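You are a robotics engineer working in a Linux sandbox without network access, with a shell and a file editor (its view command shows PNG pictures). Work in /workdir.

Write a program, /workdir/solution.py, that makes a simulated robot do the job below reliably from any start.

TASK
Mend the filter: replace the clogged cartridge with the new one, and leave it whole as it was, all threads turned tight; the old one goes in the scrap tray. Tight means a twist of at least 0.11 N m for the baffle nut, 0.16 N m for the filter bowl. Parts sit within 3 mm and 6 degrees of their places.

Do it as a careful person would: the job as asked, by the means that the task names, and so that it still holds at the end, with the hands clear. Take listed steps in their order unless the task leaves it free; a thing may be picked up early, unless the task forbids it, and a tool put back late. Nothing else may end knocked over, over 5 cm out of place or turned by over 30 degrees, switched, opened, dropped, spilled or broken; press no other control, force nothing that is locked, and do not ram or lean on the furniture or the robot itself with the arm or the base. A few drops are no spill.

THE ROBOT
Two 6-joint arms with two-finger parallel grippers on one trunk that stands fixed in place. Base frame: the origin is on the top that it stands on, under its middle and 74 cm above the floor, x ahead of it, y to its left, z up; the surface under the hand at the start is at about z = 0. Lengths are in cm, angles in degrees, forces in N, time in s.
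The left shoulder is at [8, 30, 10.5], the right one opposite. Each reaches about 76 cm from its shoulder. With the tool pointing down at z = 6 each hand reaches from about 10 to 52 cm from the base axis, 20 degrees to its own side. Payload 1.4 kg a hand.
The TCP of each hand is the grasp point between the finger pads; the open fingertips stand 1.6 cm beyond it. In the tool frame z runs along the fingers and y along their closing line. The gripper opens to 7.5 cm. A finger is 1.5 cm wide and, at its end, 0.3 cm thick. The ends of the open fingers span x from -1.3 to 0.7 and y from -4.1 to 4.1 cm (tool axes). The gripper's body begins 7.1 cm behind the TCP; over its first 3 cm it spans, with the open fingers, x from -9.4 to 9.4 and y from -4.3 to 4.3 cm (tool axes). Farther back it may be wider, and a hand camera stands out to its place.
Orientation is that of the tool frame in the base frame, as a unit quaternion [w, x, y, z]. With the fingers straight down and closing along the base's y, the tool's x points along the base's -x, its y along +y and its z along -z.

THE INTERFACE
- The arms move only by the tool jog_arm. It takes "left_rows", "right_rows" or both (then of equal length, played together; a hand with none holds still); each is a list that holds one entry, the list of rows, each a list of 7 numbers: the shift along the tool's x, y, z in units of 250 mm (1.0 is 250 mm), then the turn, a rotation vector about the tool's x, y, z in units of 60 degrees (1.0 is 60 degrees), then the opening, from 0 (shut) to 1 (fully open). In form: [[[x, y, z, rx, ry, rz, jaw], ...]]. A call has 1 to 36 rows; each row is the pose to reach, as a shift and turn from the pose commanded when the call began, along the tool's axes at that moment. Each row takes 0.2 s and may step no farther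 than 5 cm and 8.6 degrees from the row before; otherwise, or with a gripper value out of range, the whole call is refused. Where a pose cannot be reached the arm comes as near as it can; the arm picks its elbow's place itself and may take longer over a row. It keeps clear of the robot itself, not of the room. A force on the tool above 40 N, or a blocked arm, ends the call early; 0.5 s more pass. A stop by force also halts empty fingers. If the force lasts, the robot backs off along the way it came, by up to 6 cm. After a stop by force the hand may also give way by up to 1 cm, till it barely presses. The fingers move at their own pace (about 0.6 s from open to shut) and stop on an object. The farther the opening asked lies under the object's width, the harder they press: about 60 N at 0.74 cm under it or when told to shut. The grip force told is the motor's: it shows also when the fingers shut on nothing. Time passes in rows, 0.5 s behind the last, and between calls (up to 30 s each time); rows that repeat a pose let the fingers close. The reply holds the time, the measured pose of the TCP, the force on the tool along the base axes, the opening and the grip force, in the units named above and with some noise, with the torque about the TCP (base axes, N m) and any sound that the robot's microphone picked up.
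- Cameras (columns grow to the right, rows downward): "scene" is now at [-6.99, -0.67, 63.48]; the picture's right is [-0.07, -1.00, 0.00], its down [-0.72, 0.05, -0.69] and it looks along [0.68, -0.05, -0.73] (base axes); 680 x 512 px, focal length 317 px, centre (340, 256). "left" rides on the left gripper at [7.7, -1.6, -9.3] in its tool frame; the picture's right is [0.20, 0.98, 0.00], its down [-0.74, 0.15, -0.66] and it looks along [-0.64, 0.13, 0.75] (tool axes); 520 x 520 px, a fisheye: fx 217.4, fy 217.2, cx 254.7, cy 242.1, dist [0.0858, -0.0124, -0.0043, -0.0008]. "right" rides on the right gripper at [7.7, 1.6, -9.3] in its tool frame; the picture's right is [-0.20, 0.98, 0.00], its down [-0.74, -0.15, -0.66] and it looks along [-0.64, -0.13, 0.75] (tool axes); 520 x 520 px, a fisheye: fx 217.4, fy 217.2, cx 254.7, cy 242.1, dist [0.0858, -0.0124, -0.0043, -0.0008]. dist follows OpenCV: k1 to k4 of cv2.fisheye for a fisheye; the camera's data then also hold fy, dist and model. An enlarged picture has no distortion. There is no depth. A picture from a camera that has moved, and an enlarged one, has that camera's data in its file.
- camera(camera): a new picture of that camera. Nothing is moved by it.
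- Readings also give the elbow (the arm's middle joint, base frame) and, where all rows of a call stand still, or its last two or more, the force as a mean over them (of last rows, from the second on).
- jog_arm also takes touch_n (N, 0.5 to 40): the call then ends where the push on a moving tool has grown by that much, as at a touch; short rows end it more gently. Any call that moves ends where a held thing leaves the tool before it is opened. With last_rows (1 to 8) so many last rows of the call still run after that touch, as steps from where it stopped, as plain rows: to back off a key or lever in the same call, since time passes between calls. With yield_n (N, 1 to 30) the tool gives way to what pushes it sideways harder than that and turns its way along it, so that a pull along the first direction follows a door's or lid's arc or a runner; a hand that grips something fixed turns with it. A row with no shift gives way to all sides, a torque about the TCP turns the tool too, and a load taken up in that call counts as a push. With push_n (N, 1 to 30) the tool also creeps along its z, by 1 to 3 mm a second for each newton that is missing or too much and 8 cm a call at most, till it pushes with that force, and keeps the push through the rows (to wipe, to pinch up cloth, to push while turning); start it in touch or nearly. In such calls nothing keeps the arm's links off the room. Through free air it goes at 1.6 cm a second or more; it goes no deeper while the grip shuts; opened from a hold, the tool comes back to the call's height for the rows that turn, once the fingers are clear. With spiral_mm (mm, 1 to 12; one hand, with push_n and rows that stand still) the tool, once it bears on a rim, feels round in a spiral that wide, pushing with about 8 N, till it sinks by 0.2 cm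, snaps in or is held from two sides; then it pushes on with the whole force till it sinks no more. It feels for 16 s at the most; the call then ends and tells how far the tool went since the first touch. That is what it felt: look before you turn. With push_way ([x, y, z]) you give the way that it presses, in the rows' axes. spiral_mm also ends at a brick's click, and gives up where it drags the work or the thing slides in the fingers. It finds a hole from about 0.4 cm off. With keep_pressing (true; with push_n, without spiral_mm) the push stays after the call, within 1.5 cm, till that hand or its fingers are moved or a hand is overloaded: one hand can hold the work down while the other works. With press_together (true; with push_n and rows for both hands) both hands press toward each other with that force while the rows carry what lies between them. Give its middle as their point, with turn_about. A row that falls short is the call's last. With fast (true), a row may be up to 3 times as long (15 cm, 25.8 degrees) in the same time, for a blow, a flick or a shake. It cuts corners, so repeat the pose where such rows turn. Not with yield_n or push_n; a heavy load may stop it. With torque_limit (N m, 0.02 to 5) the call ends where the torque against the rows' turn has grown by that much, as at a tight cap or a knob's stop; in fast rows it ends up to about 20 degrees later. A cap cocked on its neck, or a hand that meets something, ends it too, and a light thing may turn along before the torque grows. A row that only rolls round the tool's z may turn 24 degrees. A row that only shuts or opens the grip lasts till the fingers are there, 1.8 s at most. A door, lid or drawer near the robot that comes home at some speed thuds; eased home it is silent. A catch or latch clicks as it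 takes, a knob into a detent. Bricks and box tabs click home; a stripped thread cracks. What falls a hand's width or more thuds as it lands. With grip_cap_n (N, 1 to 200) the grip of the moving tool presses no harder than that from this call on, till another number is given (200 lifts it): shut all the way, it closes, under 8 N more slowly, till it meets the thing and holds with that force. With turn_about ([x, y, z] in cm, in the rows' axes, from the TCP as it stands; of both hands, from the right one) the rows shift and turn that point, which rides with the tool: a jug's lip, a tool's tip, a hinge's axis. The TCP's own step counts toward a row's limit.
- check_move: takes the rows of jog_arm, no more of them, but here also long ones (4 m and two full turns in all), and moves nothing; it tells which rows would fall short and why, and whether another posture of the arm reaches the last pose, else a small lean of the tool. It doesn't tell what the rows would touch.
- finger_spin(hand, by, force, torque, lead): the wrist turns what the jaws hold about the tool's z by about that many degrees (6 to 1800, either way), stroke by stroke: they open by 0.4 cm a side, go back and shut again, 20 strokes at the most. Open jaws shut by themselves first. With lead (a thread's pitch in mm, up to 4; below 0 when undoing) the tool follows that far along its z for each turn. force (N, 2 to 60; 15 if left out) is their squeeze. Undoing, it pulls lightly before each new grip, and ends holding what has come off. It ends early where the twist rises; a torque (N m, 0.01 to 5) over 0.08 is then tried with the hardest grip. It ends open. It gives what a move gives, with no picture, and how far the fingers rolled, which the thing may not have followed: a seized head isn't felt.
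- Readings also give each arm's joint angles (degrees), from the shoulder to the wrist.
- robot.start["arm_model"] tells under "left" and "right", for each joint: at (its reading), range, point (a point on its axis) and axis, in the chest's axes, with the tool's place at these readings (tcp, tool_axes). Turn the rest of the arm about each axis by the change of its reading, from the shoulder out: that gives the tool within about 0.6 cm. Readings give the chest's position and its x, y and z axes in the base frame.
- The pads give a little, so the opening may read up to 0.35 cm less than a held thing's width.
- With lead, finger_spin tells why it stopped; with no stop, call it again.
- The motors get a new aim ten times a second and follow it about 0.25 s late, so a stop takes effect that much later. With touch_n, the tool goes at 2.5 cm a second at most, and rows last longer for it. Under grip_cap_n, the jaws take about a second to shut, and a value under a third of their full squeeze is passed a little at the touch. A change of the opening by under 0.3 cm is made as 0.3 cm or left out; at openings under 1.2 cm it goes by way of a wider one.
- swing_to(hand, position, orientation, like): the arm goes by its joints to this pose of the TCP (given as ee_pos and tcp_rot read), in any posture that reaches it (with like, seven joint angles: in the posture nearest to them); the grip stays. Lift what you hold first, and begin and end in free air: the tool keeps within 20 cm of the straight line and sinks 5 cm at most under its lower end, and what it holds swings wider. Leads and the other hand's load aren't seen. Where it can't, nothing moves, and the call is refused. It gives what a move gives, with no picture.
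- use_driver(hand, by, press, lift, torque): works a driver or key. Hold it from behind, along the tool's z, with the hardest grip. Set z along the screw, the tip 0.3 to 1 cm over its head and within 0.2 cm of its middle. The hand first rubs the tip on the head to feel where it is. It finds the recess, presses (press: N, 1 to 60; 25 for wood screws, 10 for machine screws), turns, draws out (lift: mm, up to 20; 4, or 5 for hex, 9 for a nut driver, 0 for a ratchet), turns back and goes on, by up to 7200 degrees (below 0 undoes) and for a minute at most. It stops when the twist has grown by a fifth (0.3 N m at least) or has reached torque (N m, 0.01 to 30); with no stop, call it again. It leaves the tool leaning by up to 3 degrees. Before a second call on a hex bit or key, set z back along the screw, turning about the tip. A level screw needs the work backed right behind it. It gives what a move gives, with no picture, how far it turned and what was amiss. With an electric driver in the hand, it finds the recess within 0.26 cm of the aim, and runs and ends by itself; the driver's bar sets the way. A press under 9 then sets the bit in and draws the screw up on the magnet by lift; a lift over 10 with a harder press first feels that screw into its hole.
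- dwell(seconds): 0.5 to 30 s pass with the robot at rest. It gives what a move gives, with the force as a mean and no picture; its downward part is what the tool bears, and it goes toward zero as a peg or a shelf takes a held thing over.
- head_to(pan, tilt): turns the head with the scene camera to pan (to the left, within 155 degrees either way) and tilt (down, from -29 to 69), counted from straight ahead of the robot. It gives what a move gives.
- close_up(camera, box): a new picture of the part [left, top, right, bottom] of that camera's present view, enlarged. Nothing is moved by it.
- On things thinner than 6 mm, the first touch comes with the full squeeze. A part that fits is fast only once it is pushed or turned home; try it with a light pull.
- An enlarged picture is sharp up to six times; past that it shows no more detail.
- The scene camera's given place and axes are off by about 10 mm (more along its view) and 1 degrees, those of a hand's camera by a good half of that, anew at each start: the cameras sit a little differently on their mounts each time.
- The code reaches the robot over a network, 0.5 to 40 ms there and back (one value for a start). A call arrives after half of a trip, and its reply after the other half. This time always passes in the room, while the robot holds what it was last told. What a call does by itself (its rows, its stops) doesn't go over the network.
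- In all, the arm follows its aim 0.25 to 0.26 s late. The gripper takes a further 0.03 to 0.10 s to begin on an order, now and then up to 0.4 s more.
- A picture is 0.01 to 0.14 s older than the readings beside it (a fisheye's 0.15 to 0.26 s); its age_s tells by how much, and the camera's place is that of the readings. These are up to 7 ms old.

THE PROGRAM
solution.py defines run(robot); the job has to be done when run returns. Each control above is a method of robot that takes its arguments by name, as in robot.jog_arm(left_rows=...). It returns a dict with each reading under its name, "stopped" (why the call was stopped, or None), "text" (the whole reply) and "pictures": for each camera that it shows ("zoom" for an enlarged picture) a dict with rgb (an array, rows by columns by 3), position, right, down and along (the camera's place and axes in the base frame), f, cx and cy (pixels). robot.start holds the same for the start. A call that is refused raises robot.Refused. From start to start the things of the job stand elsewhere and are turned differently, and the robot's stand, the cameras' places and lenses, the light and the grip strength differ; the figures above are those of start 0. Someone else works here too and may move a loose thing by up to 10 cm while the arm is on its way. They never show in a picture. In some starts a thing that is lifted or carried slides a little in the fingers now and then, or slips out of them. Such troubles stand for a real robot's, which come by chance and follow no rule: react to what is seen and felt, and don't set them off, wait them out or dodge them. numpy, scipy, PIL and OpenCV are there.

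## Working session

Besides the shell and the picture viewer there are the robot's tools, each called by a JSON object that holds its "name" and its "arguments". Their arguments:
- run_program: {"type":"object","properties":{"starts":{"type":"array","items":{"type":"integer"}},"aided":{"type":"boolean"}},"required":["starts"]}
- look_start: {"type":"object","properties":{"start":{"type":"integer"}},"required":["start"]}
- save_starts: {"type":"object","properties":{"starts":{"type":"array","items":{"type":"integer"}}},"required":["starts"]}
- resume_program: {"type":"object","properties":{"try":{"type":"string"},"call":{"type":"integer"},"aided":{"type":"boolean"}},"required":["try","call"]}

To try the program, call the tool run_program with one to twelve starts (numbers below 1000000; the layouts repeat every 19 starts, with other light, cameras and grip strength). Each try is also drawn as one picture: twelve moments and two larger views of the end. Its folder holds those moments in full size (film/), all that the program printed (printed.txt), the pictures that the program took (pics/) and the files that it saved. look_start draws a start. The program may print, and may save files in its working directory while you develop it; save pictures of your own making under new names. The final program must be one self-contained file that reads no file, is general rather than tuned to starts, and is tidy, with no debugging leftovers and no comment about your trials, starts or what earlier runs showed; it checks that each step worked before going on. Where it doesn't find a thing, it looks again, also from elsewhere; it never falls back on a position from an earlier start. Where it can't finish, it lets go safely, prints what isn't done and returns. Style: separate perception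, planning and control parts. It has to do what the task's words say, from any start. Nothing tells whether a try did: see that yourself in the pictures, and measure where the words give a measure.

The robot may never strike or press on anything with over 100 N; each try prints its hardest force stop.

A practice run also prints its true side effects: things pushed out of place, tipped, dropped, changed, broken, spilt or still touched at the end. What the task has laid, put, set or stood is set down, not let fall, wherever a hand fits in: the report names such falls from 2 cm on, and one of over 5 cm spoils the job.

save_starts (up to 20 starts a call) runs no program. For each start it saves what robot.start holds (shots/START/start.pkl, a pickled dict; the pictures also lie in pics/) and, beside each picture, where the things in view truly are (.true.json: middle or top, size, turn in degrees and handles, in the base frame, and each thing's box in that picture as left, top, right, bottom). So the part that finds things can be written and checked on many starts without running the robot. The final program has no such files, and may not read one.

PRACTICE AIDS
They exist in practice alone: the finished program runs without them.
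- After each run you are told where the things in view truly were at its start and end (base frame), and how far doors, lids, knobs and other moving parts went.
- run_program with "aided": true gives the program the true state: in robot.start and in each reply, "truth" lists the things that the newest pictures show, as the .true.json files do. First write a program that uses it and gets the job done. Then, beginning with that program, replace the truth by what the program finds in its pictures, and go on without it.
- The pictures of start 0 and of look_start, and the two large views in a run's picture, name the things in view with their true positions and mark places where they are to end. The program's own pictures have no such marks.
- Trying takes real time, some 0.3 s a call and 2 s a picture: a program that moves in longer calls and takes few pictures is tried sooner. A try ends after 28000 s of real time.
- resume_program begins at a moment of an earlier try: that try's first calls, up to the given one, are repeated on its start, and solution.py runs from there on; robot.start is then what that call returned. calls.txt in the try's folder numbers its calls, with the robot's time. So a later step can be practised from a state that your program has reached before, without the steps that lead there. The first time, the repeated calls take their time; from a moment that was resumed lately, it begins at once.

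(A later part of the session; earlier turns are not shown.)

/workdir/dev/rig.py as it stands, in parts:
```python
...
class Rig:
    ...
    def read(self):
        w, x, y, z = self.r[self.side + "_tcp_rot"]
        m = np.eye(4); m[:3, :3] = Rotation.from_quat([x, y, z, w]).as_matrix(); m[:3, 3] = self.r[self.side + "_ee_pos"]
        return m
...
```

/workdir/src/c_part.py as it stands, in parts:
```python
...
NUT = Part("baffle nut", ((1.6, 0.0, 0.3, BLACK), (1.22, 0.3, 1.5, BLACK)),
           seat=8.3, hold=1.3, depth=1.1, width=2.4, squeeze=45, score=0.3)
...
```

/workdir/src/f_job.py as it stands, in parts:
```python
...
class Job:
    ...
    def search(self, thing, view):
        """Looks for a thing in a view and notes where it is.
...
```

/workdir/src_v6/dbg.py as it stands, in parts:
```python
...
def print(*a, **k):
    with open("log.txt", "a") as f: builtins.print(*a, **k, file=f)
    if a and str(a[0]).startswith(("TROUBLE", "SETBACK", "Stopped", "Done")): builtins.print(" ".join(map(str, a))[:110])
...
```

```bash
cd /workdir; cat > dev/t65.py <<'E'
import sys,glob,re,collections,numpy as np
rows=[]
for d in sorted(sum([glob.glob("/workdir/runs/%s*"%a) for a in sys.argv[1:]],[])):
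    try: L=open(d+"/x.txt").read().split("\n")
    except FileNotFoundError: continue
    for l in L:
        w=l.split()
        if not w or w[0]!="T": continue
        g=lambda k,n=1: float(w[w.index(k)+n])
        if g("from",3)<0.3 or g("tilt")>1: continue
        rows.append(("grip" if w[2] in("firm","light2") else "drop",round(np.hypot(g("from"),g("from",2)),2),g("NUT"),g("dyaw")))
for l in open("/workdir/runs/048_start126/log.txt"):
    m=re.search(r"bowl0 \[ *(\S+) +(\S+) .*dyaw (\S+) NUT (\S+)",l)
    rows.append(("loose",round(np.hypot(float(m[1]),float(m[2])),2),float(m[4]),float(m[3])))
by=collections.defaultdict(list)
for k,o,n,b in rows: by[k,o].append((n,b))
for k,v in sorted(by.items()):
    v=np.abs(np.array(v)); print(k,len(v),"nut>2",(v[:,0]>2).sum(),"bowl>4",(v[:,1]>4).sum(),"bowl>15",(v[:,1]>15).sum())
E
python3 dev/t65.py 054; grep -h ^T runs/054_start8[68]/x.txt | awk '($13>4||$13<-4) && $17>0.3 && $19<2' | cut -c1-120
```

```text
('drop', np.float64(0.0)) 18 nut>2 0 bowl>4 0 bowl>15 0
('drop', np.float64(0.1)) 45 nut>2 0 bowl>4 4 bowl>15 3
('drop', np.float64(0.14)) 45 nut>2 3 bowl>4 6 bowl>15 5
('drop', np.float64(0.2)) 10 nut>2 0 bowl>4 1 bowl>15 1
('drop', np.float64(0.22)) 29 nut>2 2 bowl>4 7 bowl>15 5
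('drop', np.float64(0.28)) 2 nut>2 0 bowl>4 1 bowl>15 0
('grip', np.float64(0.0)) 8 nut>2 0 bowl>4 0 bowl>15 0
('grip', np.float64(0.1)) 39 nut>2 4 bowl>4 2 bowl>15 0
('grip', np.float64(0.14)) 23 nut>2 8 bowl>4 0 bowl>15 0
('grip', np.float64(0.2)) 23 nut>2 5 bowl>4 2 bowl>15 0
('grip', np.float64(0.22)) 13 nut>2 3 bowl>4 5 bowl>15 0
('loose', np.float64(0.0)) 11 nut>2 0 bowl>4 0 bowl>15 0
('loose', np.float64(0.1)) 45 nut>2 1 bowl>4 3 bowl>15 1
('loose', np.float64(0.14)) 34 nut>2 0 bowl>4 2 bowl>15 1
('loose', np.float64(0.2)) 25 nut>2 0 bowl>4 1 bowl>15 0
('loose', np.float64(0.22)) 40 nut>2 0 bowl>4 6 bowl>15 1
('loose', np.float64(0.28)) 6 nut>2 0 bowl>4 2 bowl>15 1
('loose', np.float64(0.3)) 4 nut>2 0 bowl>4 0 bowl>15 0
('loose', np.float64(0.32)) 5 nut>2 0 bowl>4 0 bowl>15 0
T 4 drop4 state 0 up +0 pre +0 NUT +0 dyaw -17 from -0.2 0.1 0.4 tilt 0 to 0.0 0.0 -0.0 0
T 20 light2 state 1 up +0 pre +0 NUT -1 dyaw -5 from 0.2 0.0 0.8 tilt 0 to 0.0 0.0 -0.0 0
T 34 light2 state 0 up +0 pre +0 NUT +0 dyaw -7 from 0.1 0.0 0.8 tilt 0 to 0.0 0.0 -0.0 0
T 37 narrow7 state 0 up +0 pre +0 NUT +0 dyaw -13 from -0.1 0.2 0.6 tilt 0 to 0.0 0.0 -0.0 0
T 47 drop7 state 0 up +0 pre +0 NUT +0 dyaw +6 from 0.0 -0.1 0.8 tilt 0 to 0.0 0.0 -0.0 0
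T 76 drop7 state 0 up +0 pre +0 NUT +1 dyaw -19 from -0.1 0.1 0.8 tilt 0 to 0.0 0.0 -0.0 0
T 83 drop4 state 0 up +0 pre +0 NUT +0 dyaw +6 from -0.1 -0.1 0.4 tilt 0 to 0.0 0.0 -0.0 0
T 110 drop4 state 0 up +0 pre +0 NUT -11 dyaw +52 from -0.2 -0.1 0.4 tilt 0 to 0.0 0.0 -0.0 0
T 118 light2 state 0 up +0 pre +0 NUT +37 dyaw +8 from -0.2 0.0 0.7 tilt 0 to 0.0 0.0 -0.0 0
T 123 narrow7 state 0 up +0 pre +0 NUT +0 dyaw +45 from -0.2 -0.1 0.7 tilt 0 to 0.0 0.0 -0.0 0
T 125 narrow7 state 0 up +0 pre +0 NUT +0 dyaw +42 from -0.1 0.0 0.8 tilt 0 to 0.0 0.0 -0.0 0
T 126 light2 state 0 up +0 pre +0 NUT -1 dyaw +7 from 0.2 -0.1 0.8 tilt 0 to 0.0 0.0 -0.0 0
T 132 narrow7 state 0 up +0 pre +0 NUT -3 dyaw +6 from -0.1 -0.2 0.7 tilt 0 to 0.0 0.0 -0.0 0
T 136 drop7 state -3 up +0 pre +0 NUT +2 dyaw -58 from -0.1 0.2 0.6 tilt 0 to 0.0 0.0 -0.0 0
T 5 drop4 state 1 up +0 pre +0 NUT +0 dyaw +29 from -0.1 0.0 0.4 tilt 0 to 0.0 0.0 -0.0 0
T 21 light2 state -1 up +1 pre +0 NUT +0 dyaw -5 from 0.1 0.2 0.7 tilt 0 to 0.0 0.0 -0.0 0
T 23 light2 state 0 up +0 pre +0 NUT +61 dyaw -5 from 0.1 0.2 0.8 tilt 0 to 0.0 0.0 -0.0 0
T 33 firm state 0 up +0 pre +0 NUT +0 dyaw +7 from 0.2 0.1 0.7 tilt 1 to 0.0 0.0 -0.0 0
T 42 drop7 state 1 up -1 pre +0 NUT +1 dyaw +9 from -0.2 -0.2 0.7 tilt 0 to 0.0 0.0 -0.0 0
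T 50 narrow7 state 1 up -1 pre +0 NUT +2 dyaw -49 from 0.0 0.2 0.7 tilt 0 to 0.0 0.0 -0.0 0
T 60 narrow7 state 2 up +0 pre +0 NUT +1 dyaw -64 from 0.1 0.2 0.7 tilt 1 to 0.0 0.0 -0.0 0
T 62 narrow7 state 3 up +0 pre +0 NUT +0 dyaw +24 from 0.1 0.1 0.8 tilt 0 to 0.0 0.0 -0.0 0
T 74 drop7 state 6 up -1 pre +0 NUT +2 dyaw -39 from 0.0 0.1 0.8 tilt 0 to 0.0 0.0 -0.0 0
T 78 light2 state 1 up -1 pre +0 NUT +22 dyaw -13 from -0.1 0.0 0.7 tilt 0 to 0.0 0.0 -0.0 0
T 90 drop7 state 0 up +0 pre +0 NUT -3 dyaw -121 from -0.1 0.1 0.7 tilt 0 to 0.0 0.0 -0.0 0
T 97 drop4 state -3 up +0 pre +0 NUT +0 dyaw +40 from 0.1 -0.1 0.4 tilt 0 to 0.0 0.0 -0.0 0
T 108 drop7 state 0 up +0 pre +0 NUT -7 dyaw +79 from 0.1 0.1 0.7 tilt 0 to -0.5 -0.4 -0.0 8
```

```bash
cd /workdir; grep -n " t[89]$" runs/054_start88/log.txt | head -3; n=$(grep -n " t[4-9]$" runs/054_start88/log.txt | awk -F: '$1>1500{print $1; exit}'); sed -n "$((n-12)),$((n+25))p" runs/054_start88/log.txt | cut -c1-200; python3 - <<'P'
import pickle
def load(f):
    with open(f,"rb") as h:
        while True:
            try: yield pickle.load(h)
            except EOFError: return
for r in load("/workdir/runs/054_start88/log.pkl"):
    if r["t"]>2900:
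        print(round(r["t"]),r["name"],[(t["name"][-4:],t["centre"],t["yaw"],t["tilt"]) for t in r["truth"] if t["name"] in("filter head","filter bowl","baffle nut")])
P
```

```text
2444:   l t3144 4 [-0.08 0.19 10.05 y-33 l20 s0] lag [-0.09 0.15 -0.17|0.3 0.3 0.3] F -3 -0 -1.6 Tz -0.01 w 4.23 21  IN ERR [-0.86  0.78 -0.87] y-20.0 t9
2445:   l t3146 2 [-0.15 0.02 10.01 y-44 l20 s0] lag [-0.02 0.07 -0.00|0.4 -0.2 0.1] F -3 1 -2.0 Tz 0.05 w 4.23 22  IN ERR [-0.74  1.   -0.9 ] y-31.0 t9
2446:   l t3148 5 [-0.34 -0.11 9.32 y-44 l20 s-0] lag [-0.21 -0.06 0.05|-0.0 0.2 -0.1] F -1 -1 0.1 Tz -0.02 w 4.23 22  IN ERR [-0.72  0.97 -0.9 ] y-32.0 t9
   l t2221 2 [-0.38 0.38 9.92 y-42 l19 s0] lag [-0.03 0.03 0.08|-0.0 -0.1 0.2] F 1 -1 0.2 Tz 0.02 w 4.32 24  IN ERR [-0.03 -0.04 -0.02] y133.0 t0
   l t2223 6 [-0.43 0.30 9.20 y-42 l20 s-0] lag [-0.08 -0.05 0.11|-0.3 -0.2 -0.0] F -0 0 0.6 Tz -0.01 w 4.32 23  IN ERR [-0.08 -0.11 -0.05] y133.0 t1
   l t2224 1 [-0.36 0.32 9.21 y-42 l20 s-0] lag [-0.01 -0.03 0.12|-0.3 -0.2 -0.0] F -1 1 -1.0 Tz 0.0 w 6.51 0  
   l t2225 2 [-0.15 0.14 9.11 y-33 l20 s-0] lag [0.03 0.03 -0.06|-0.0 0.3 -0.2] F -0 1 -0.2 Tz -0.04 w 5.61 0  
   l t2227 1 [-0.16 0.13 9.11 y-33 l20 s-0] lag [0.02 0.02 -0.06|-0.3 0.4 -0.2] F -1 0 0.0 Tz 0.0 w 4.23 22  
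   l t2228 4 [-0.23 0.05 9.89 y-33 l20 s-0] lag [-0.08 -0.08 -0.12|-0.0 -0.1 -0.1] F -0 1 -2.0 Tz 0.02 w 4.23 23  IN ERR [-0.16 -0.16 -0.02] y134.0 t0
   l t2230 2 [-0.34 0.12 9.84 y-21 l20 s-0] lag [-0.05 -0.07 0.03|0.2 0.1 -0.0] F 2 -0 0.2 Tz -0.01 w 4.23 22  IN ERR [-0.15 -0.16 -0.07] y146.0 t0
   l t2231 1 [-0.27 0.18 9.91 y-21 l20 s-0] lag [0.02 -0.01 0.10|0.1 -0.0 0.1] F -1 1 -0.3 Tz 0.01 w 6.54 0  
   l t2232 2 [-0.19 0.21 9.18 y-33 l20 s0] lag [-0.01 0.09 0.02|0.4 -0.0 0.3] F -2 0 -0.2 Tz 0.05 w 5.64 0  
   l t2234 1 [-0.17 0.16 9.17 y-33 l20 s0] lag [0.01 0.04 0.01|0.1 0.1 0.3] F -1 -0 -0.4 Tz -0.03 w 4.26 23  
   l t2235 4 [-0.17 0.16 10.00 y-33 l20 s0] lag [-0.00 -0.00 -0.08|0.2 0.2 -0.1] F -0 -0 -1.8 Tz 0.02 w 4.26 23  IN ERR [ 0.02 -0.07  0.02] y107.0 t0
   l t2237 1 [-0.24 0.08 9.89 y-33 l20 s0] lag [0.04 0.05 0.02|-0.1 -0.1 -0.4] F 2 -1 0.4 Tz 0.0 w 4.26 23  IN ERR [-0.05 -0.14  0.02] y107.0 t0
   l t2239 6 [-0.28 -0.00 9.23 y-32 l20 s0] lag [0.01 -0.03 0.11|-0.1 -0.1 0.3] F -1 1 2.5 Tz 0.0 w 4.2 24  IN ERR [ 0.11 -0.32 -0.04] y104.0 t4
   l t2240 1 [-0.33 0.02 9.18 y-32 l20 s-0] lag [-0.04 -0.01 0.06|-0.0 0.0 0.3] F -0 0 0.7 Tz 0.0 w 6.51 0  
   l t2241 1 [-0.09 0.03 9.12 y-33 l20 s0] lag [0.08 -0.08 -0.04|0.0 -0.1 0.2] F -2 1 -0.8 Tz -0.01 w 5.61 0  
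   l t2243 1 [-0.07 0.00 9.14 y-33 l20 s0] lag [0.10 -0.11 -0.02|0.0 -0.1 0.2] F 0 -0 -0.0 Tz 0.0 w 4.23 22  
   l t2246 8 [-0.15 0.05 14.98 y-33 l20 s0] lag [-0.08 0.05 -0.06|-0.0 -0.1 -0.1] F -2 1 -2.1 Tz -0.01 w 4.23 22  IN ERR [-0.2  -0.18  0.04] y104.0 t0
  fix l [0.03 0.06 0.00|-0.1 0.0 0.1] sd 0.12
  CONFIRM scrap tray [  4.3 -17.6   0.8] score 0.74 ERR [-0.2 -0.1  0. ] y-90.0 t0
  CONFIRM bowl guard [ 3.12 12.15  0.8 ] score 0.66 ERR [ 0.02 -0.05  0.  ] y-62.0 t0
   l t2250 13 [-7.44 -10.27 10.04 y-57 l20 s0] lag [0.10 0.18 0.10|-0.0 -0.0 0.2] F -1 1 -0.9 Tz 0.03 w 4.23 22  IN ERR [ 0.09 -0.03  0.01] y80.0 t0
  fix l [-0.02 0.15 0.08|-0.0 0.3 -0.2] sd 0.37
  HOLD filter bowl -0.03 score 0.53 expected ERR [ 0.06 -0.03 -0.  ] y80.0 t0
   l t2253 10 [-7.69 -10.55 5.42 y-57 l20 s-0] lag [-0.16 -0.11 0.08|0.0 0.2 -0.1] F 0 -0 0.6 Tz -0.01 w 4.23 22  IN ERR [ 0.05 -0.   -0.02] y80.0 t0
   l t2255 3 [-7.68 -10.58 5.23 y-57 l20 s-0] lag [-0.01 -0.04 -0.04|0.0 0.0 -0.0] F -0 0 0.3 Tz -0.01 w 4.23 22  IN ERR [ 0.06 -0.03 -0.  ] y80.0 t0
   l t2256 3 [-7.58 -10.50 5.01 y-57 l20 s-0] lag [0.07 0.03 -0.11|0.0 0.0 -0.0] F 0 -1 2.5 Tz -0.01 w 4.23 22  IN ERR [ 0.16  0.05 -0.02] y80.0 t0
   l t2258 3 [-7.58 -10.51 5.01 y-57 l20 s-0] lag [0.05 0.00 0.03|0.0 0.1 -0.0] F -1 1 2.7 Tz -0.01 w 4.23 22  IN ERR [ 0.16  0.04 -0.03] y80.0 t0
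   l t2259 3 [-7.60 -10.47 4.97 y-57 l20 s-0] lag [0.02 0.03 0.13|0.0 0.1 -0.0] F -1 1 8.3 Tz 0.01 w 4.23 22  IN ERR [ 0.14  0.08 -0.07] y80.0 t0
set down at -0.07
   l t2261 1 [-7.66 -10.56 5.04 y-57 l20 s-0] lag [-0.04 -0.07 0.21|-0.2 -0.1 -0.1] F -0 -0 0.3 Tz -0.04 w 6.51 0  
   l t2264 7 [-7.45 -10.48 12.50 y-57 l20 s0] lag [0.20 0.08 -0.40|0.0 -0.1 0.1] F -1 0 -2.0 Tz 0.01 w 6.51 0  
  fix l [-0.03 0.07 0.04|0.0 0.2 -0.1] sd 0.23
  CONFIRM filter bowl [ -7.56 -10.66   0.8 ] score 0.56 ERR [ 0.14 -0.06  0.  ] y80.0 t0
STEP loosen baffle nut t2264 cpu 58 head (array([0. , 0.1, 5.2]), -90.0, 0)
PLAN baffle nut left lean 20 yaw -33 merit 1.00
   l t2267 11 [-0.44 0.05 12.76 y-33 l20 s0] lag [-0.13 -0.16 0.26|0.2 -0.1 -0.4] F 1 -1 1.0 Tz 0.03 w 4.62 0  
  fix l [-0.03 -0.09 -0.00|-0.1 -0.1 0.0] sd 0.11
  CONFIRM baffle nut [ 0.07 -0.06  8.3 ] score 0.55 ERR [ 0.07 -0.16  0.05] y86.0 t0
2962 confirm [(' nut', [34.0, 14.1, 9.1], 95.0, 0), ('bowl', [34.0, 14.1, 15.5], -65.0, 0), ('head', [34.0, 14.1, 5.2], -90.0, 0)]
2962 confirm [(' nut', [34.0, 14.1, 9.1], 95.0, 0), ('bowl', [34.0, 14.1, 15.5], -65.0, 0), ('head', [34.0, 14.1, 5.2], -90.0, 0)]
2967 hold [(' nut', [34.0, 14.1, 9.1], 95.0, 0), ('bowl', [26.5, 3.9, 10.4], -92.0, 0), ('head', [34.0, 14.1, 5.2], -90.0, 0)]
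2982 confirm [(' nut', [34.0, 14.1, 9.1], 95.0, 0), ('bowl', [26.3, 3.5, 5.5], -92.0, 0), ('head', [34.0, 14.1, 5.2], -90.0, 0)]
2985 confirm [(' nut', [34.0, 14.1, 9.1], 95.0, 0), ('bowl', [26.3, 3.5, 5.5], -92.0, 0), ('head', [34.0, 14.1, 5.2], -90.0, 0)]
2987 confirm [(' nut', [34.0, 14.1, 9.1], 95.0, 0), ('bowl', [26.3, 3.5, 5.5], -92.0, 0), ('head', [34.0, 14.1, 5.2], -90.0, 0)]
2989 confirm [(' nut', [34.0, 14.1, 9.1], 95.0, 0), ('bowl', [26.3, 3.5, 5.5], -92.0, 0), ('head', [34.0, 14.1, 5.2], -90.0, 0)]
2997 confirm [(' nut', [34.0, 14.1, 9.1], 95.0, 0), ('bowl', [26.3, 3.5, 5.5], -92.0, 0), ('head', [34.0, 14.1, 5.2], -90.0, 0)]
3008 confirm [(' nut', [34.0, 14.1, 9.1], 174.0, 0), ('bowl', [26.3, 3.5, 5.5], -92.0, 0), ('head', [34.0, 14.1, 5.2], -90.0, 0)]
3010 confirm [(' nut', [34.0, 14.1, 9.1], 174.0, 0), ('bowl', [26.3, 3.5, 5.5], -92.0, 0), ('head', [34.0, 14.1, 5.2], -90.0, 0)]
3012 confirm [(' nut', [34.0, 14.1, 9.1], 174.0, 0), ('bowl', [26.3, 3.5, 5.5], -92.0, 0), ('head', [34.0, 14.1, 5.2], -90.0, 0)]
3024 confirm [(' nut', [34.0, 14.0, 9.1], 114.0, 0), ('bowl', [26.3, 3.5, 5.5], -92.0, 0), ('head', [34.0, 14.0, 5.2], -91.0, 0)]
3059 confirm [(' nut', [34.0, 14.0, 9.0], 67.0, 0), ('bowl', [26.3, 3.5, 5.5], -92.0, 0), ('head', [34.0, 14.0, 5.2], -91.0, 0)]
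3063 confirm [(' nut', [34.0, 14.0, 9.0], 67.0, 0), ('bowl', [26.3, 3.5, 5.5], -92.0, 0), ('head', [34.0, 14.0, 5.2], -91.0, 0)]
3065 confirm [(' nut', [34.0, 14.0, 9.0], 67.0, 0), ('bowl', [26.3, 3.5, 5.5], -92.0, 0), ('head', [34.0, 14.0, 5.2], -91.0, 0)]
3080 hold [(' nut', [34.0, 14.0, 9.0], 67.0, 0), ('bowl', [33.9, 14.0, 19.6], -69.0, 0), ('head', [34.0, 14.0, 5.2], -91.0, 0)]
3083 hold [(' nut', [34.0, 14.0, 9.0], 67.0, 0), ('bowl', [34.2, 14.1, 15.4], -69.0, 0), ('head', [34.0, 14.0, 5.2], -91.0, 0)]
3252 trouble [(' nut', [32.5, 14.7, 10.2], 48.0, 1), ('bowl', [32.5, 14.7, 10.7], -21.0, 1), ('head', [32.5, 14.7, 6.3], -103.0, 1)]
3252 trouble [(' nut', [32.5, 14.7, 10.2], 48.0, 1), ('bowl', [32.5, 14.7, 10.7], -21.0, 1), ('head', [32.5, 14.7, 6.3], -103.0, 1)]
3258 confirm [(' nut', [32.6, 15.0, 10.1], 50.0, 0), ('bowl', [32.6, 15.0, 10.7], -21.0, 0), ('head', [32.6, 15.0, 6.3], -101.0, 0)]
3259 confirm [(' nut', [32.6, 15.0, 10.1], 50.0, 0), ('bowl', [32.6, 15.0, 10.7], -21.0, 0), ('head', [32.6, 15.0, 6.3], -101.0, 0)]
3264 confirm [(' nut', [32.6, 15.0, 10.1], 50.0, 0), ('bowl', [32.6, 15.0, 10.7], -21.0, 0), ('head', [32.6, 15.0, 6.3], -101.0, 0)]
3276 hold [(' nut', [32.7, 15.1, 19.9], 50.0, 2), ('bowl', [32.8, 15.1, 20.5], -20.0, 2), ('head', [32.6, 15.2, 16.0], -101.0, 2)]
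3278 hold [(' nut', [32.9, 15.0, 15.8], 51.0, 2), ('bowl', [32.9, 15.0, 16.4], -20.0, 2), ('head', [32.8, 15.1, 11.9], -101.0, 2)]
3293 trouble [(' nut', [32.8, 15.1, 10.1], 50.0, 0), ('bowl', [32.8, 15.1, 10.7], -20.0, 0), ('head', [32.8, 15.2, 6.3], -101.0, 0)]
3293 trouble [(' nut', [32.8, 15.1, 10.1], 50.0, 0), ('bowl', [32.8, 15.1, 10.7], -20.0, 0), ('head', [32.8, 15.2, 6.3], -101.0, 0)]
3299 confirm [(' nut', [32.7, 15.3, 10.1], 53.0, 0), ('bowl', [32.7, 15.3, 10.7], -19.0, 0), ('head', [32.7, 15.3, 6.3], -99.0, 0)]
3301 confirm [(' nut', [32.7, 15.3, 10.1], 53.0, 0), ('bowl', [32.7, 15.3, 10.7], -19.0, 0), ('head', [32.7, 15.3, 6.3], -99.0, 0)]
3305 confirm [(' nut', [32.7, 15.3, 10.1], 53.0, 0), ('bowl', [32.7, 15.3, 10.7], -19.0, 0), ('head', [32.7, 15.3, 6.3], -99.0, 0)]
3316 hold [(' nut', [32.9, 15.3, 19.8], 53.0, 1), ('bowl', [32.9, 15.3, 20.3], -18.0, 1), ('head', [32.9, 15.3, 15.9], -99.0, 1)]
3318 hold [(' nut', [33.0, 15.2, 15.9], 53.0, 0), ('bowl', [33.0, 15.2, 16.5], -18.0, 0), ('head', [33.0, 15.2, 12.0], -99.0, 0)]
3336 trouble [(' nut', [32.6, 15.1, 10.2], 44.0, 1), ('bowl', [32.6, 15.1, 10.7], -29.0, 1), ('head', [32.5, 15.2, 6.3], -108.0, 1)]
3336 trouble [(' nut', [32.6, 15.1, 10.2], 44.0, 1), ('bowl', [32.6, 15.1, 10.7], -29.0, 1), ('head', [32.5, 15.2, 6.3], -108.0, 1)]
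3342 confirm [(' nut', [32.5, 15.3, 10.1], 45.0, 0), ('bowl', [32.5, 15.3, 10.7], -30.0, 0), ('head', [32.5, 15.3, 6.3], -106.0, 0)]
3343 confirm [(' nut', [32.5, 15.3, 10.1], 45.0, 0), ('bowl', [32.5, 15.3, 10.7], -30.0, 0), ('head', [32.5, 15.3, 6.3], -106.0, 0)]
3354 confirm [(' nut', [32.5, 15.3, 10.1], 45.0, 0), ('bowl', [32.5, 15.3, 10.7], -30.0, 0), ('head', [32.5, 15.3, 6.3], -106.0, 0)]
3356 confirm [(' nut', [32.5, 15.3, 10.1], 45.0, 0), ('bowl', [32.5, 15.3, 10.7], -30.0, 0), ('head', [32.5, 15.3, 6.3], -106.0, 0)]
3361 confirm [(' nut', [32.5, 15.3, 10.1], 45.0, 0), ('bowl', [32.5, 15.3, 10.7], -30.0, 0), ('head', [32.5, 15.3, 6.3], -106.0, 0)]
3373 hold [(' nut', [32.8, 15.2, 19.7], 44.0, 4), ('bowl', [32.9, 15.2, 20.2], -34.0, 4), ('head', [32.7, 15.4, 15.8], -107.0, 4)]
3375 hold [(' nut', [32.9, 15.2, 15.9], 44.0, 3), ('bowl', [32.9, 15.1, 16.4], -34.0, 3), ('head', [32.7, 15.3, 12.0], -107.0, 3)]
3385 trouble [(' nut', [32.6, 15.0, 10.2], 41.0, 2), ('bowl', [32.6, 15.0, 10.7], -43.0, 2), ('head', [32.5, 15.1, 6.3], -111.0, 2)]
3385 trouble [(' nut', [32.6, 15.0, 10.2], 41.0, 2), ('bowl', [32.6, 15.0, 10.7], -43.0, 2), ('head', [32.5, 15.1, 6.3], -111.0, 2)]
```

```bash
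cd /workdir; sed -n "2424,2448p" runs/054_start88/log.txt | cut -c1-200; echo; n=$(grep -n "STEP loosen baffle nut t3402" runs/054_start86/log.txt | cut -d: -f1); sed -n "$((n-34)),$((n-12))p" runs/054_start86/log.txt | cut -c1-200
```

```text
   l t3115 1 [-0.13 0.06 9.19 y-40 l20 s-0] lag [-0.09 0.08 0.06|-0.1 -0.1 -0.1] F -0 -0 0.1 Tz -0.01 w 6.48 0  
   l t3117 2 [-0.18 0.05 9.15 y-33 l20 s0] lag [-0.00 -0.06 -0.01|0.1 0.1 -0.4] F 1 1 -0.0 Tz -0.05 w 5.58 0  
   l t3118 1 [-0.20 0.02 9.15 y-33 l20 s-0] lag [-0.02 -0.09 -0.01|0.1 0.1 -0.2] F 1 0 0.1 Tz -0.01 w 4.2 23  
   l t3120 4 [-0.11 0.08 10.08 y-33 l20 s0] lag [0.08 0.06 0.03|-0.1 -0.1 0.1] F -1 0 -2.0 Tz -0.04 w 4.2 23  IN ERR [ 0.03 -0.12  0.03] y-80.0 t0
   l t3121 2 [-0.03 0.16 9.87 y-41 l20 s0] lag [-0.01 0.02 0.02|0.3 -0.1 0.2] F -2 1 -1.0 Tz 0.02 w 4.2 23  IN ERR [ 0.   -0.16  0.02] y-88.0 t0
   l t3122 1 [-0.04 0.13 9.87 y-41 l20 s0] lag [-0.02 -0.01 0.02|0.3 -0.1 0.2] F -0 -0 -0.5 Tz 0.0 w 6.51 0  
   l t3124 2 [-0.21 0.15 9.11 y-33 l20 s-0] lag [-0.03 0.04 -0.06|-0.3 0.3 -0.4] F 2 -1 0.7 Tz 0.01 w 5.61 0  
   l t3125 1 [-0.16 0.18 9.10 y-33 l20 s-0] lag [0.01 0.07 -0.06|-0.1 0.0 -0.1] F -0 1 0.0 Tz 0.01 w 4.35 23  
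   l t3127 4 [-0.20 0.15 9.99 y-33 l20 s-0] lag [-0.04 -0.03 -0.02|0.1 0.1 0.0] F 0 0 -1.9 Tz -0.01 w 4.35 23  IN ERR [-0.   -0.08 -1.12] y-9.0 t2
   l t3128 2 [-0.21 0.12 9.76 y-21 l20 s-0] lag [-0.07 -0.00 -0.04|0.0 0.0 -0.3] F 1 -0 -0.4 Tz -0.02 w 4.35 23  IN ERR [ 0.01 -0.06 -1.14] y2.0 t2
   l t3130 5 [-0.28 0.16 9.12 y-21 l20 s-1] lag [-0.13 0.05 0.06|-0.3 0.4 0.1] F -0 0 -0.6 Tz -0.01 w 4.23 23  IN ERR [-0.25  0.18 -1.08] y-5.0 t2
   l t3131 1 [-0.29 0.12 9.13 y-21 l20 s-1] lag [-0.14 -0.00 0.07|-0.5 0.5 0.0] F -0 -0 -0.9 Tz 0.0 w 6.54 0  
   l t3133 2 [0.18 -0.05 9.22 y-33 l21 s0] lag [0.35 -0.17 0.07|-0.3 -0.6 0.4] F -0 -2 0.6 Tz 0.05 w 5.64 0  
   l t3134 1 [0.07 -0.17 9.24 y-33 l21 s-0] lag [0.24 -0.29 0.09|-0.6 -0.5 0.2] F -0 -1 1.0 Tz 0.04 w 4.35 22  
   l t3136 4 [0.04 -0.12 10.03 y-33 l20 s-0] lag [-0.03 0.05 -0.12|0.2 0.4 0.0] F -2 -0 -2.3 Tz 0.01 w 4.35 22  IN ERR [-0.28  0.45 -0.91] y-3.0 t5
   l t3138 2 [0.13 -0.29 10.02 y-41 l21 s-0] lag [-0.09 -0.09 0.08|-0.2 -0.0 0.4] F 0 -2 -0.1 Tz 0.02 w 4.35 22  IN ERR [-0.29  0.41 -0.82] y-11.0 t5
   l t3139 1 [0.13 -0.24 9.95 y-41 l21 s-0] lag [-0.09 -0.03 0.00|-0.2 0.2 -0.1] F -3 -0 -0.9 Tz 0.01 w 4.35 22  IN ERR [-0.29  0.46 -0.9 ] y-11.0 t5
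   l t3140 1 [0.08 -0.24 9.93 y-42 l20 s-1] lag [-0.14 -0.03 -0.02|-0.0 0.6 -0.5] F -3 -0 -0.9 Tz 0.04 w 4.68 0  
   l t3141 2 [-0.06 -0.08 9.30 y-33 l21 s-0] lag [0.11 -0.20 0.14|-0.7 -0.3 -0.5] F 1 -3 1.6 Tz -0.05 w 5.58 0  
   l t3143 1 [0.01 0.05 9.32 y-33 l20 s0] lag [0.18 -0.07 0.16|-0.2 -0.3 -0.2] F -2 -1 1.4 Tz -0.03 w 4.23 22  
   l t3144 4 [-0.08 0.19 10.05 y-33 l20 s0] lag [-0.09 0.15 -0.17|0.3 0.3 0.3] F -3 -0 -1.6 Tz -0.01 w 4.23 21  IN ERR [-0.86  0.78 -0.87] y-20.0 t9
   l t3146 2 [-0.15 0.02 10.01 y-44 l20 s0] lag [-0.02 0.07 -0.00|0.4 -0.2 0.1] F -3 1 -2.0 Tz 0.05 w 4.23 22  IN ERR [-0.74  1.   -0.9 ] y-31.0 t9
   l t3148 5 [-0.34 -0.11 9.32 y-44 l20 s-0] lag [-0.21 -0.06 0.05|-0.0 0.2 -0.1] F -1 -1 0.1 Tz -0.02 w 4.23 22  IN ERR [-0.72  0.97 -0.9 ] y-32.0 t9
   l t3149 1 [-0.14 0.01 9.28 y-44 l20 s0] lag [-0.01 0.06 0.01|0.3 -0.2 -0.2] F -0 -1 0.6 Tz 0.0 w 6.54 0  
   l t3150 2 [-0.20 0.01 9.20 y-33 l20 s-0] lag [-0.03 -0.10 0.04|-0.3 0.1 -0.3] F -0 0 0.4 Tz -0.07 w 5.64 0  

   l t3359 1 [-0.13 0.05 9.95 y-35 l20 s0] lag [-0.02 0.02 0.06|-0.0 -0.2 -0.1] F 1 -0 0.4 Tz -0.01 w 4.32 22  IN ERR [ 0.12  0.01 -0.04] y-62.0 t0
   l t3360 1 [-0.09 0.06 9.98 y-34 l20 s-0] lag [0.02 0.03 0.10|-0.2 0.0 0.2] F -0 0 -0.1 Tz -0.05 w 6.53 0  
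   l t3361 2 [-0.29 0.09 9.13 y-47 l20 s0] lag [-0.15 -0.07 -0.04|0.1 0.0 0.3] F -1 1 0.3 Tz 0.03 w 5.63 0  
   l t3363 1 [-0.09 0.20 9.14 y-47 l20 s0] lag [0.05 0.05 -0.03|0.1 -0.1 0.2] F -0 0 0.5 Tz 0.0 w 4.19 22  
   l t3365 4 [-0.25 0.13 9.77 y-47 l20 s0] lag [-0.16 -0.07 -0.27|0.1 0.2 -0.1] F 1 -0 -1.2 Tz 0.0 w 4.19 23  IN ERR [-0.01 -0.02  0.03] y-62.0 t0
   l t3366 2 [-0.30 0.01 9.73 y-38 l20 s0] lag [-0.03 -0.06 0.19|0.0 0.1 -0.3] F 0 0 -0.0 Tz -0.01 w 4.19 22  IN ERR [ 0.07 -0.01 -0.  ] y-53.0 t0
   l t3367 1 [-0.21 0.08 9.47 y-38 l20 s0] lag [0.06 0.01 -0.07|-0.0 0.2 0.1] F 2 -2 0.5 Tz -0.01 w 4.19 22  IN ERR [ 0.16  0.06 -0.07] y-53.0 t0
   l t3368 1 [0.20 -0.34 9.63 y-38 l22 s-0] lag [0.48 -0.40 0.11|-1.3 -1.0 0.4] F 2 -2 3.0 Tz 0.01 w 6.11 0 stopped in row 1 (left hand): the force on the tool passed its limit at 40 N (the readings a
   l t3369 2 [-0.19 0.06 9.19 y-47 l20 s0] lag [-0.05 -0.10 0.02|0.3 -0.1 -0.1] F -1 1 -0.7 Tz 0.01 w 5.6 0  
   l t3371 1 [-0.21 0.16 9.07 y-47 l20 s0] lag [-0.07 0.01 -0.10|0.4 0.1 -0.0] F 1 -1 0.6 Tz 0.0 w 4.32 21  
   l t3373 8 [-0.25 0.21 15.04 y-47 l20 s0] lag [-0.04 0.05 0.07|-0.2 -0.2 -0.0] F -2 2 -1.7 Tz -0.01 w 4.32 22  IN ERR [ 0.13  0.02 -1.03] y-51.0 t3
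  fix l [-0.01 0.00 0.02|-0.0 0.1 -0.0] sd 0.24
  CONFIRM scrap tray [  5.14 -17.39   0.8 ] score 0.84 ERR [ 0.64  0.11 -0.  ] y-90.0 t0
  CONFIRM bowl guard [ 6.55 12.5   0.8 ] score 0.63 ERR [0.05 0.3  0.  ] y-72.0 t0
   l t3378 13 [-6.14 12.40 9.65 y-39 l19 s0] lag [-0.18 -0.02 -0.23|0.3 0.3 -0.2] F 1 -1 -0.3 Tz -0.04 w 4.32 22  IN ERR [ 0.17 -0.07 -1.23] y-42.0 t2
  fix l [0.01 -0.18 0.09|0.1 0.2 -0.1] sd 0.15
  HOLD filter bowl -4.18 score 0.06 expected ERR [ 0.18 -0.19 -1.21] y-42.0 t2
   l t3380 1 [-5.91 12.38 9.77 y-38 l19 s0] lag [0.05 -0.04 0.10|0.1 0.2 0.2] F 1 -1 -0.7 Tz 0.03 w 4.32 22  IN ERR [ 0.2  -0.18 -1.21] y-42.0 t3
   l t3383 9 [-5.77 12.36 5.58 y-39 l20 s0] lag [0.19 -0.05 0.31|-0.3 -0.3 -0.2] F -0 0 0.8 Tz 0.02 w 4.32 22  IN ERR [ 0.13 -0.2  -1.19] y-42.0 t3
   l t3384 3 [-5.81 12.41 5.42 y-39 l20 s0] lag [-0.02 0.04 -0.02|0.1 -0.1 0.0] F -0 -0 0.3 Tz 0.01 w 4.32 22  IN ERR [ 0.09 -0.15 -1.25] y-42.0 t3
   l t3386 3 [-5.78 12.37 5.25 y-39 l20 s0] lag [0.03 -0.01 -0.05|0.1 -0.1 -0.1] F -0 0 0.5 Tz -0.03 w 4.32 21  IN ERR [ 0.13 -0.19 -1.22] y-42.0 t3
   l t3387 3 [-5.85 12.40 5.03 y-39 l20 s0] lag [-0.02 0.02 -0.13|0.1 -0.1 -0.1] F -0 -0 0.7 Tz 0.02 w 4.32 22  IN ERR [ 0.16 -0.26 -1.24] y-42.0 t3
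   l t3389 3 [-6.00 12.46 4.84 y-39 l20 s0] lag [-0.16 0.07 -0.18|0.2 -0.1 -0.1] F 2 -1 0.0 Tz -0.03 w 4.32 22  IN ERR [ 0.1  -0.21 -1.23] y-42.0 t3
```

```bash
cd /workdir; sed -n 125,260p src/c_part.py; cat dev/logs.py; python3 - <<'P'
import pickle,cv2,numpy as np
def load(f):
    with open(f,"rb") as h:
        while True:
            try: yield pickle.load(h)
            except EOFError: return
ims=[]
for s in (88,91,84):
    R=[r for r in load("/workdir/runs/053_start%d/log.pkl"%s) if r["part"]=="filter bowl" and r["t"]>900]
    print([(r["name"],round(r["t"])) for r in R])
    h=[r for r in R if r["name"]=="hold"][-1]; c=[r for r in R if r["name"]=="confirm" and r["t"]>h["t"]][0]
    ims.append(np.vstack([cv2.resize(x["rgb"][40:300,125:385,::-1],None,fx=2,fy=2,interpolation=cv2.INTER_CUBIC) for x in (h,c)]))
cv2.imwrite("/tmp/m.png",np.hstack(ims))
P
```

```text
    """
    to_camera = inverse(view.pose) @ poses
    turns, shifts = to_camera[:, :3, :3], to_camera[:, :3, 3]
    points, outward, tones = part.outline(-np.einsum("nij,ni->nj", turns, shifts))
    points = points @ turns.transpose(0, 2, 1) + shifts[:, None]
    outward, sight = outward @ turns.transpose(0, 2, 1), unit(points)
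    outward = unit(outward - sight * (outward * sight).sum(axis=-1, keepdims=True))

    def tones_at(direction):
        pixels = np.float32(view.pixels(points + gap * direction))
        return cv2.remap(view.tones, pixels, None, cv2.INTER_LINEAR, borderValue=(np.nan, np.nan))

    def unlikeness(seen):
        return np.minimum(np.linalg.norm((seen - tones[:, :2]) / tones[:, 2:], axis=-1), 3.0)

    inside, outside = tones_at(-outward), tones_at(outward)
    contrast = np.tanh(unlikeness(outside) - unlikeness(inside))
    if edges:
        along = np.cross(sight, outward)
        across, lengthwise = (np.linalg.norm(change / EDGE_CONTRAST, axis=-1)
                              for change in (outside - inside, tones_at(along) - tones_at(-along)))
        sharpness = (across - lengthwise) / (across + 1)
        contrast = (1 - edges) * contrast + edges * sharpness
    return np.nansum(contrast, axis=1) / np.maximum(np.isfinite(contrast).sum(axis=1), 0.6 * len(tones))


def fit_part(view, part, start, spans, pivot=(0, 0, 0), edges=0.4):
    """The pose near start where the part's outline shows best, and its score.

    spans tells how far it may lie off along its own axes and be turned about them.
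    """
    spans = np.array(spans, float)
    lever = np.array([1, 1, 1, *[np.radians(max(part.height / 2, part.radius))] * 3])
    pixel = distance_between(start, view.pose) / view.focal[0]
    finest = max(0.05, 0.02 * part.radius, 1.3 * pixel)
    chance = np.random.default_rng(0)
    steps = np.vstack([0 * spans, chance.uniform(-1, 1, (300 * np.count_nonzero(spans), 6)) * spans])
    for gap in np.maximum([0.2, 0.15, 0.11, 0.08, 0.06, 0, 0, 0], finest):
        poses = np.tile(np.eye(4), (len(steps), 1, 1))
        poses[:, :3, :3] = Rotation.from_rotvec(steps[:, 3:], degrees=True).as_matrix()
        poses[:, :3, 3] = steps[:, :3] + pivot - poses[:, :3, :3] @ pivot
        poses = start @ poses
        scores = outline_scores(view, part, poses, gap, edges)
        order = np.argsort(-scores)
        best = steps[order[:24]]
        scatter = np.cov(best.T) + np.diag((spans > 0) * (0.15 * gap / lever) ** 2)
        fresh = best[chance.integers(0, 12, 300)] + chance.multivariate_normal(np.zeros(6), scatter, 300)
        steps = np.vstack([best, 0 * spans, np.clip(fresh, -spans, spans)])
    return poses[order[0]], scores[order[0]]


def search_part(view, part, stances, spots):
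    """The best pose of the part in one of these stances on one of these spots, and its score."""
    candidates = []
    for stance in stances:
        poses = np.tile(stance, (len(spots), 1, 1))
        poses[:, :3, 3] += spots
        scores = outline_scores(view, part, poses, 0.25 * np.sqrt(part.radius))
        candidates += [(scores[k], poses[k]) for k in np.argsort(-scores)[:4]]
    candidates.sort(key=lambda candidate: -candidate[0])
    fits = [fit_part(view, part, start, (0, 0, 0.2, 0, 0, 0) if is_on_axis(start[:3, 3]) else level_spans(part, start, 0.6))
            for _, start in candidates[:4]]
    return max(fits, key=lambda fit: fit[1])


def level_spans(part, part_pose, shift):
    """The spans of a fit in which the part only slides and turns on what it rests on."""
    upward = np.abs(part_pose[2, :3]) > 0.7
    shows_turn = part is TRAY or not upward[2]
    return [*(shift * ~upward), *(12 * upward * shows_turn)]


def slide_of(view, part, expected):
    """How far a held part hangs below the pose expected of it, or None if it does not show."""
    reach = part.slack / 2 + 0.3
    place, score = fit_part(view, part, raised(expected, 0.3 - reach), (0.1, 0.1, reach, 0, 0, 0), edges=0.6)
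    debug_hold(view, part, expected, place, score)
    return expected[2, 3] - place[2, 3] if score > part.score else None


def head_rise(before, after):
    """How far the filter's head has risen between two pictures of one camera."""
    angles = np.linspace(-1.2, 1.2, 90) + np.arctan2(before.pose[1, 3], before.pose[0, 3])
    ring = np.c_[np.cos(angles), np.sin(angles), 0 * angles]
    ring *= 2.6 / np.abs(ring).max(axis=1, keepdims=True)
    wall = ring[:, None] + np.linspace(2.7, 4.4, 24)[:, None] * UP

    def texture(view, rise):
        light = np.log(view.resample(wall + rise * UP).sum(axis=-1))
        return unit((light - light.mean(axis=1, keepdims=True)).ravel())

    rises = np.arange(-0.3, 1.2, 0.025)
    return rises[np.argmax([texture(before, 0) @ texture(after, rise) for rise in rises])]
import sys;sys.path.insert(0,'/workdir');sys.path.insert(0,'/workdir/dev')
from t7 import *
import glob
np.set_printoptions(precision=2,suppress=True,linewidth=200)
PARTS={p.name:p for p in(GUARD,BOWL,NUT,OLD,NEW,TRAY)}
def records(pattern):
    for f in sorted(glob.glob(f'/workdir/runs/{pattern}/log.pkl')):
        with open(f,'rb') as h:
            i=0
            while True:
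                try: e=pickle.load(h)
                except EOFError: break
                e['id']=f.split('/')[-2].replace('_start','s')+':%d'%i; i+=1; yield e
def view_of(e):
    pic=dict(rgb=e['rgb'],f=e['focal'][0],fy=e['focal'][1],cx=e['centre'][0]+.5,cy=e['centre'][1]+.5,dist=e['dist'],right=[1,0,0],down=[0,1,0],along=[0,0,1],position=[0,0,0])
    v=View(pic,e['cam']); v.hidden=np.unpackbits(e['hidden'])[:v.hidden.size].reshape(v.hidden.shape)>0; v.board_colour=e['colour']; return v
def true_of(e,name=None):
    name=name or e['part']; name=NAMES.get(name,name)
    for t in e['truth'] or []:
        if t['name']==name and 'centre' in t:
            o=next((u['centre'] for u in e['truth'] if u['name']=='filter service board'),e['origin'])
            return np.array(t['centre'])-[o[0],o[1],0],t['tilt'],t
def true_pose(e):
    t=true_of(e)
    return None if t is None else pose(t[0]-UP*PARTS[e['part']].height/2)
def crop(img,v,P,part,S,half=None):
    px=v.project(transform(P,part.rims()))*S; c=(px.max(0)+px.min(0))/2; h=half or int((px.max(0)-px.min(0)).max()*.7)
    return cv2.getRectSubPix(img,(2*h,2*h),tuple(map(float,c)))
from builtins import print
[('confirm', 942), ('confirm', 944), ('hold', 961), ('hold', 963), ('confirm', 976), ('confirm', 988), ('confirm', 1070), ('confirm', 1121)]
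[('confirm', 956), ('confirm', 958), ('hold', 972), ('hold', 974), ('hold', 999), ('confirm', 1011), ('confirm', 1026), ('confirm', 1105), ('confirm', 1149)]
[('confirm', 1035), ('confirm', 1037), ('hold', 1049), ('hold', 1052), ('confirm', 1061), ('confirm', 1076), ('confirm', 1158), ('confirm', 1202)]
```

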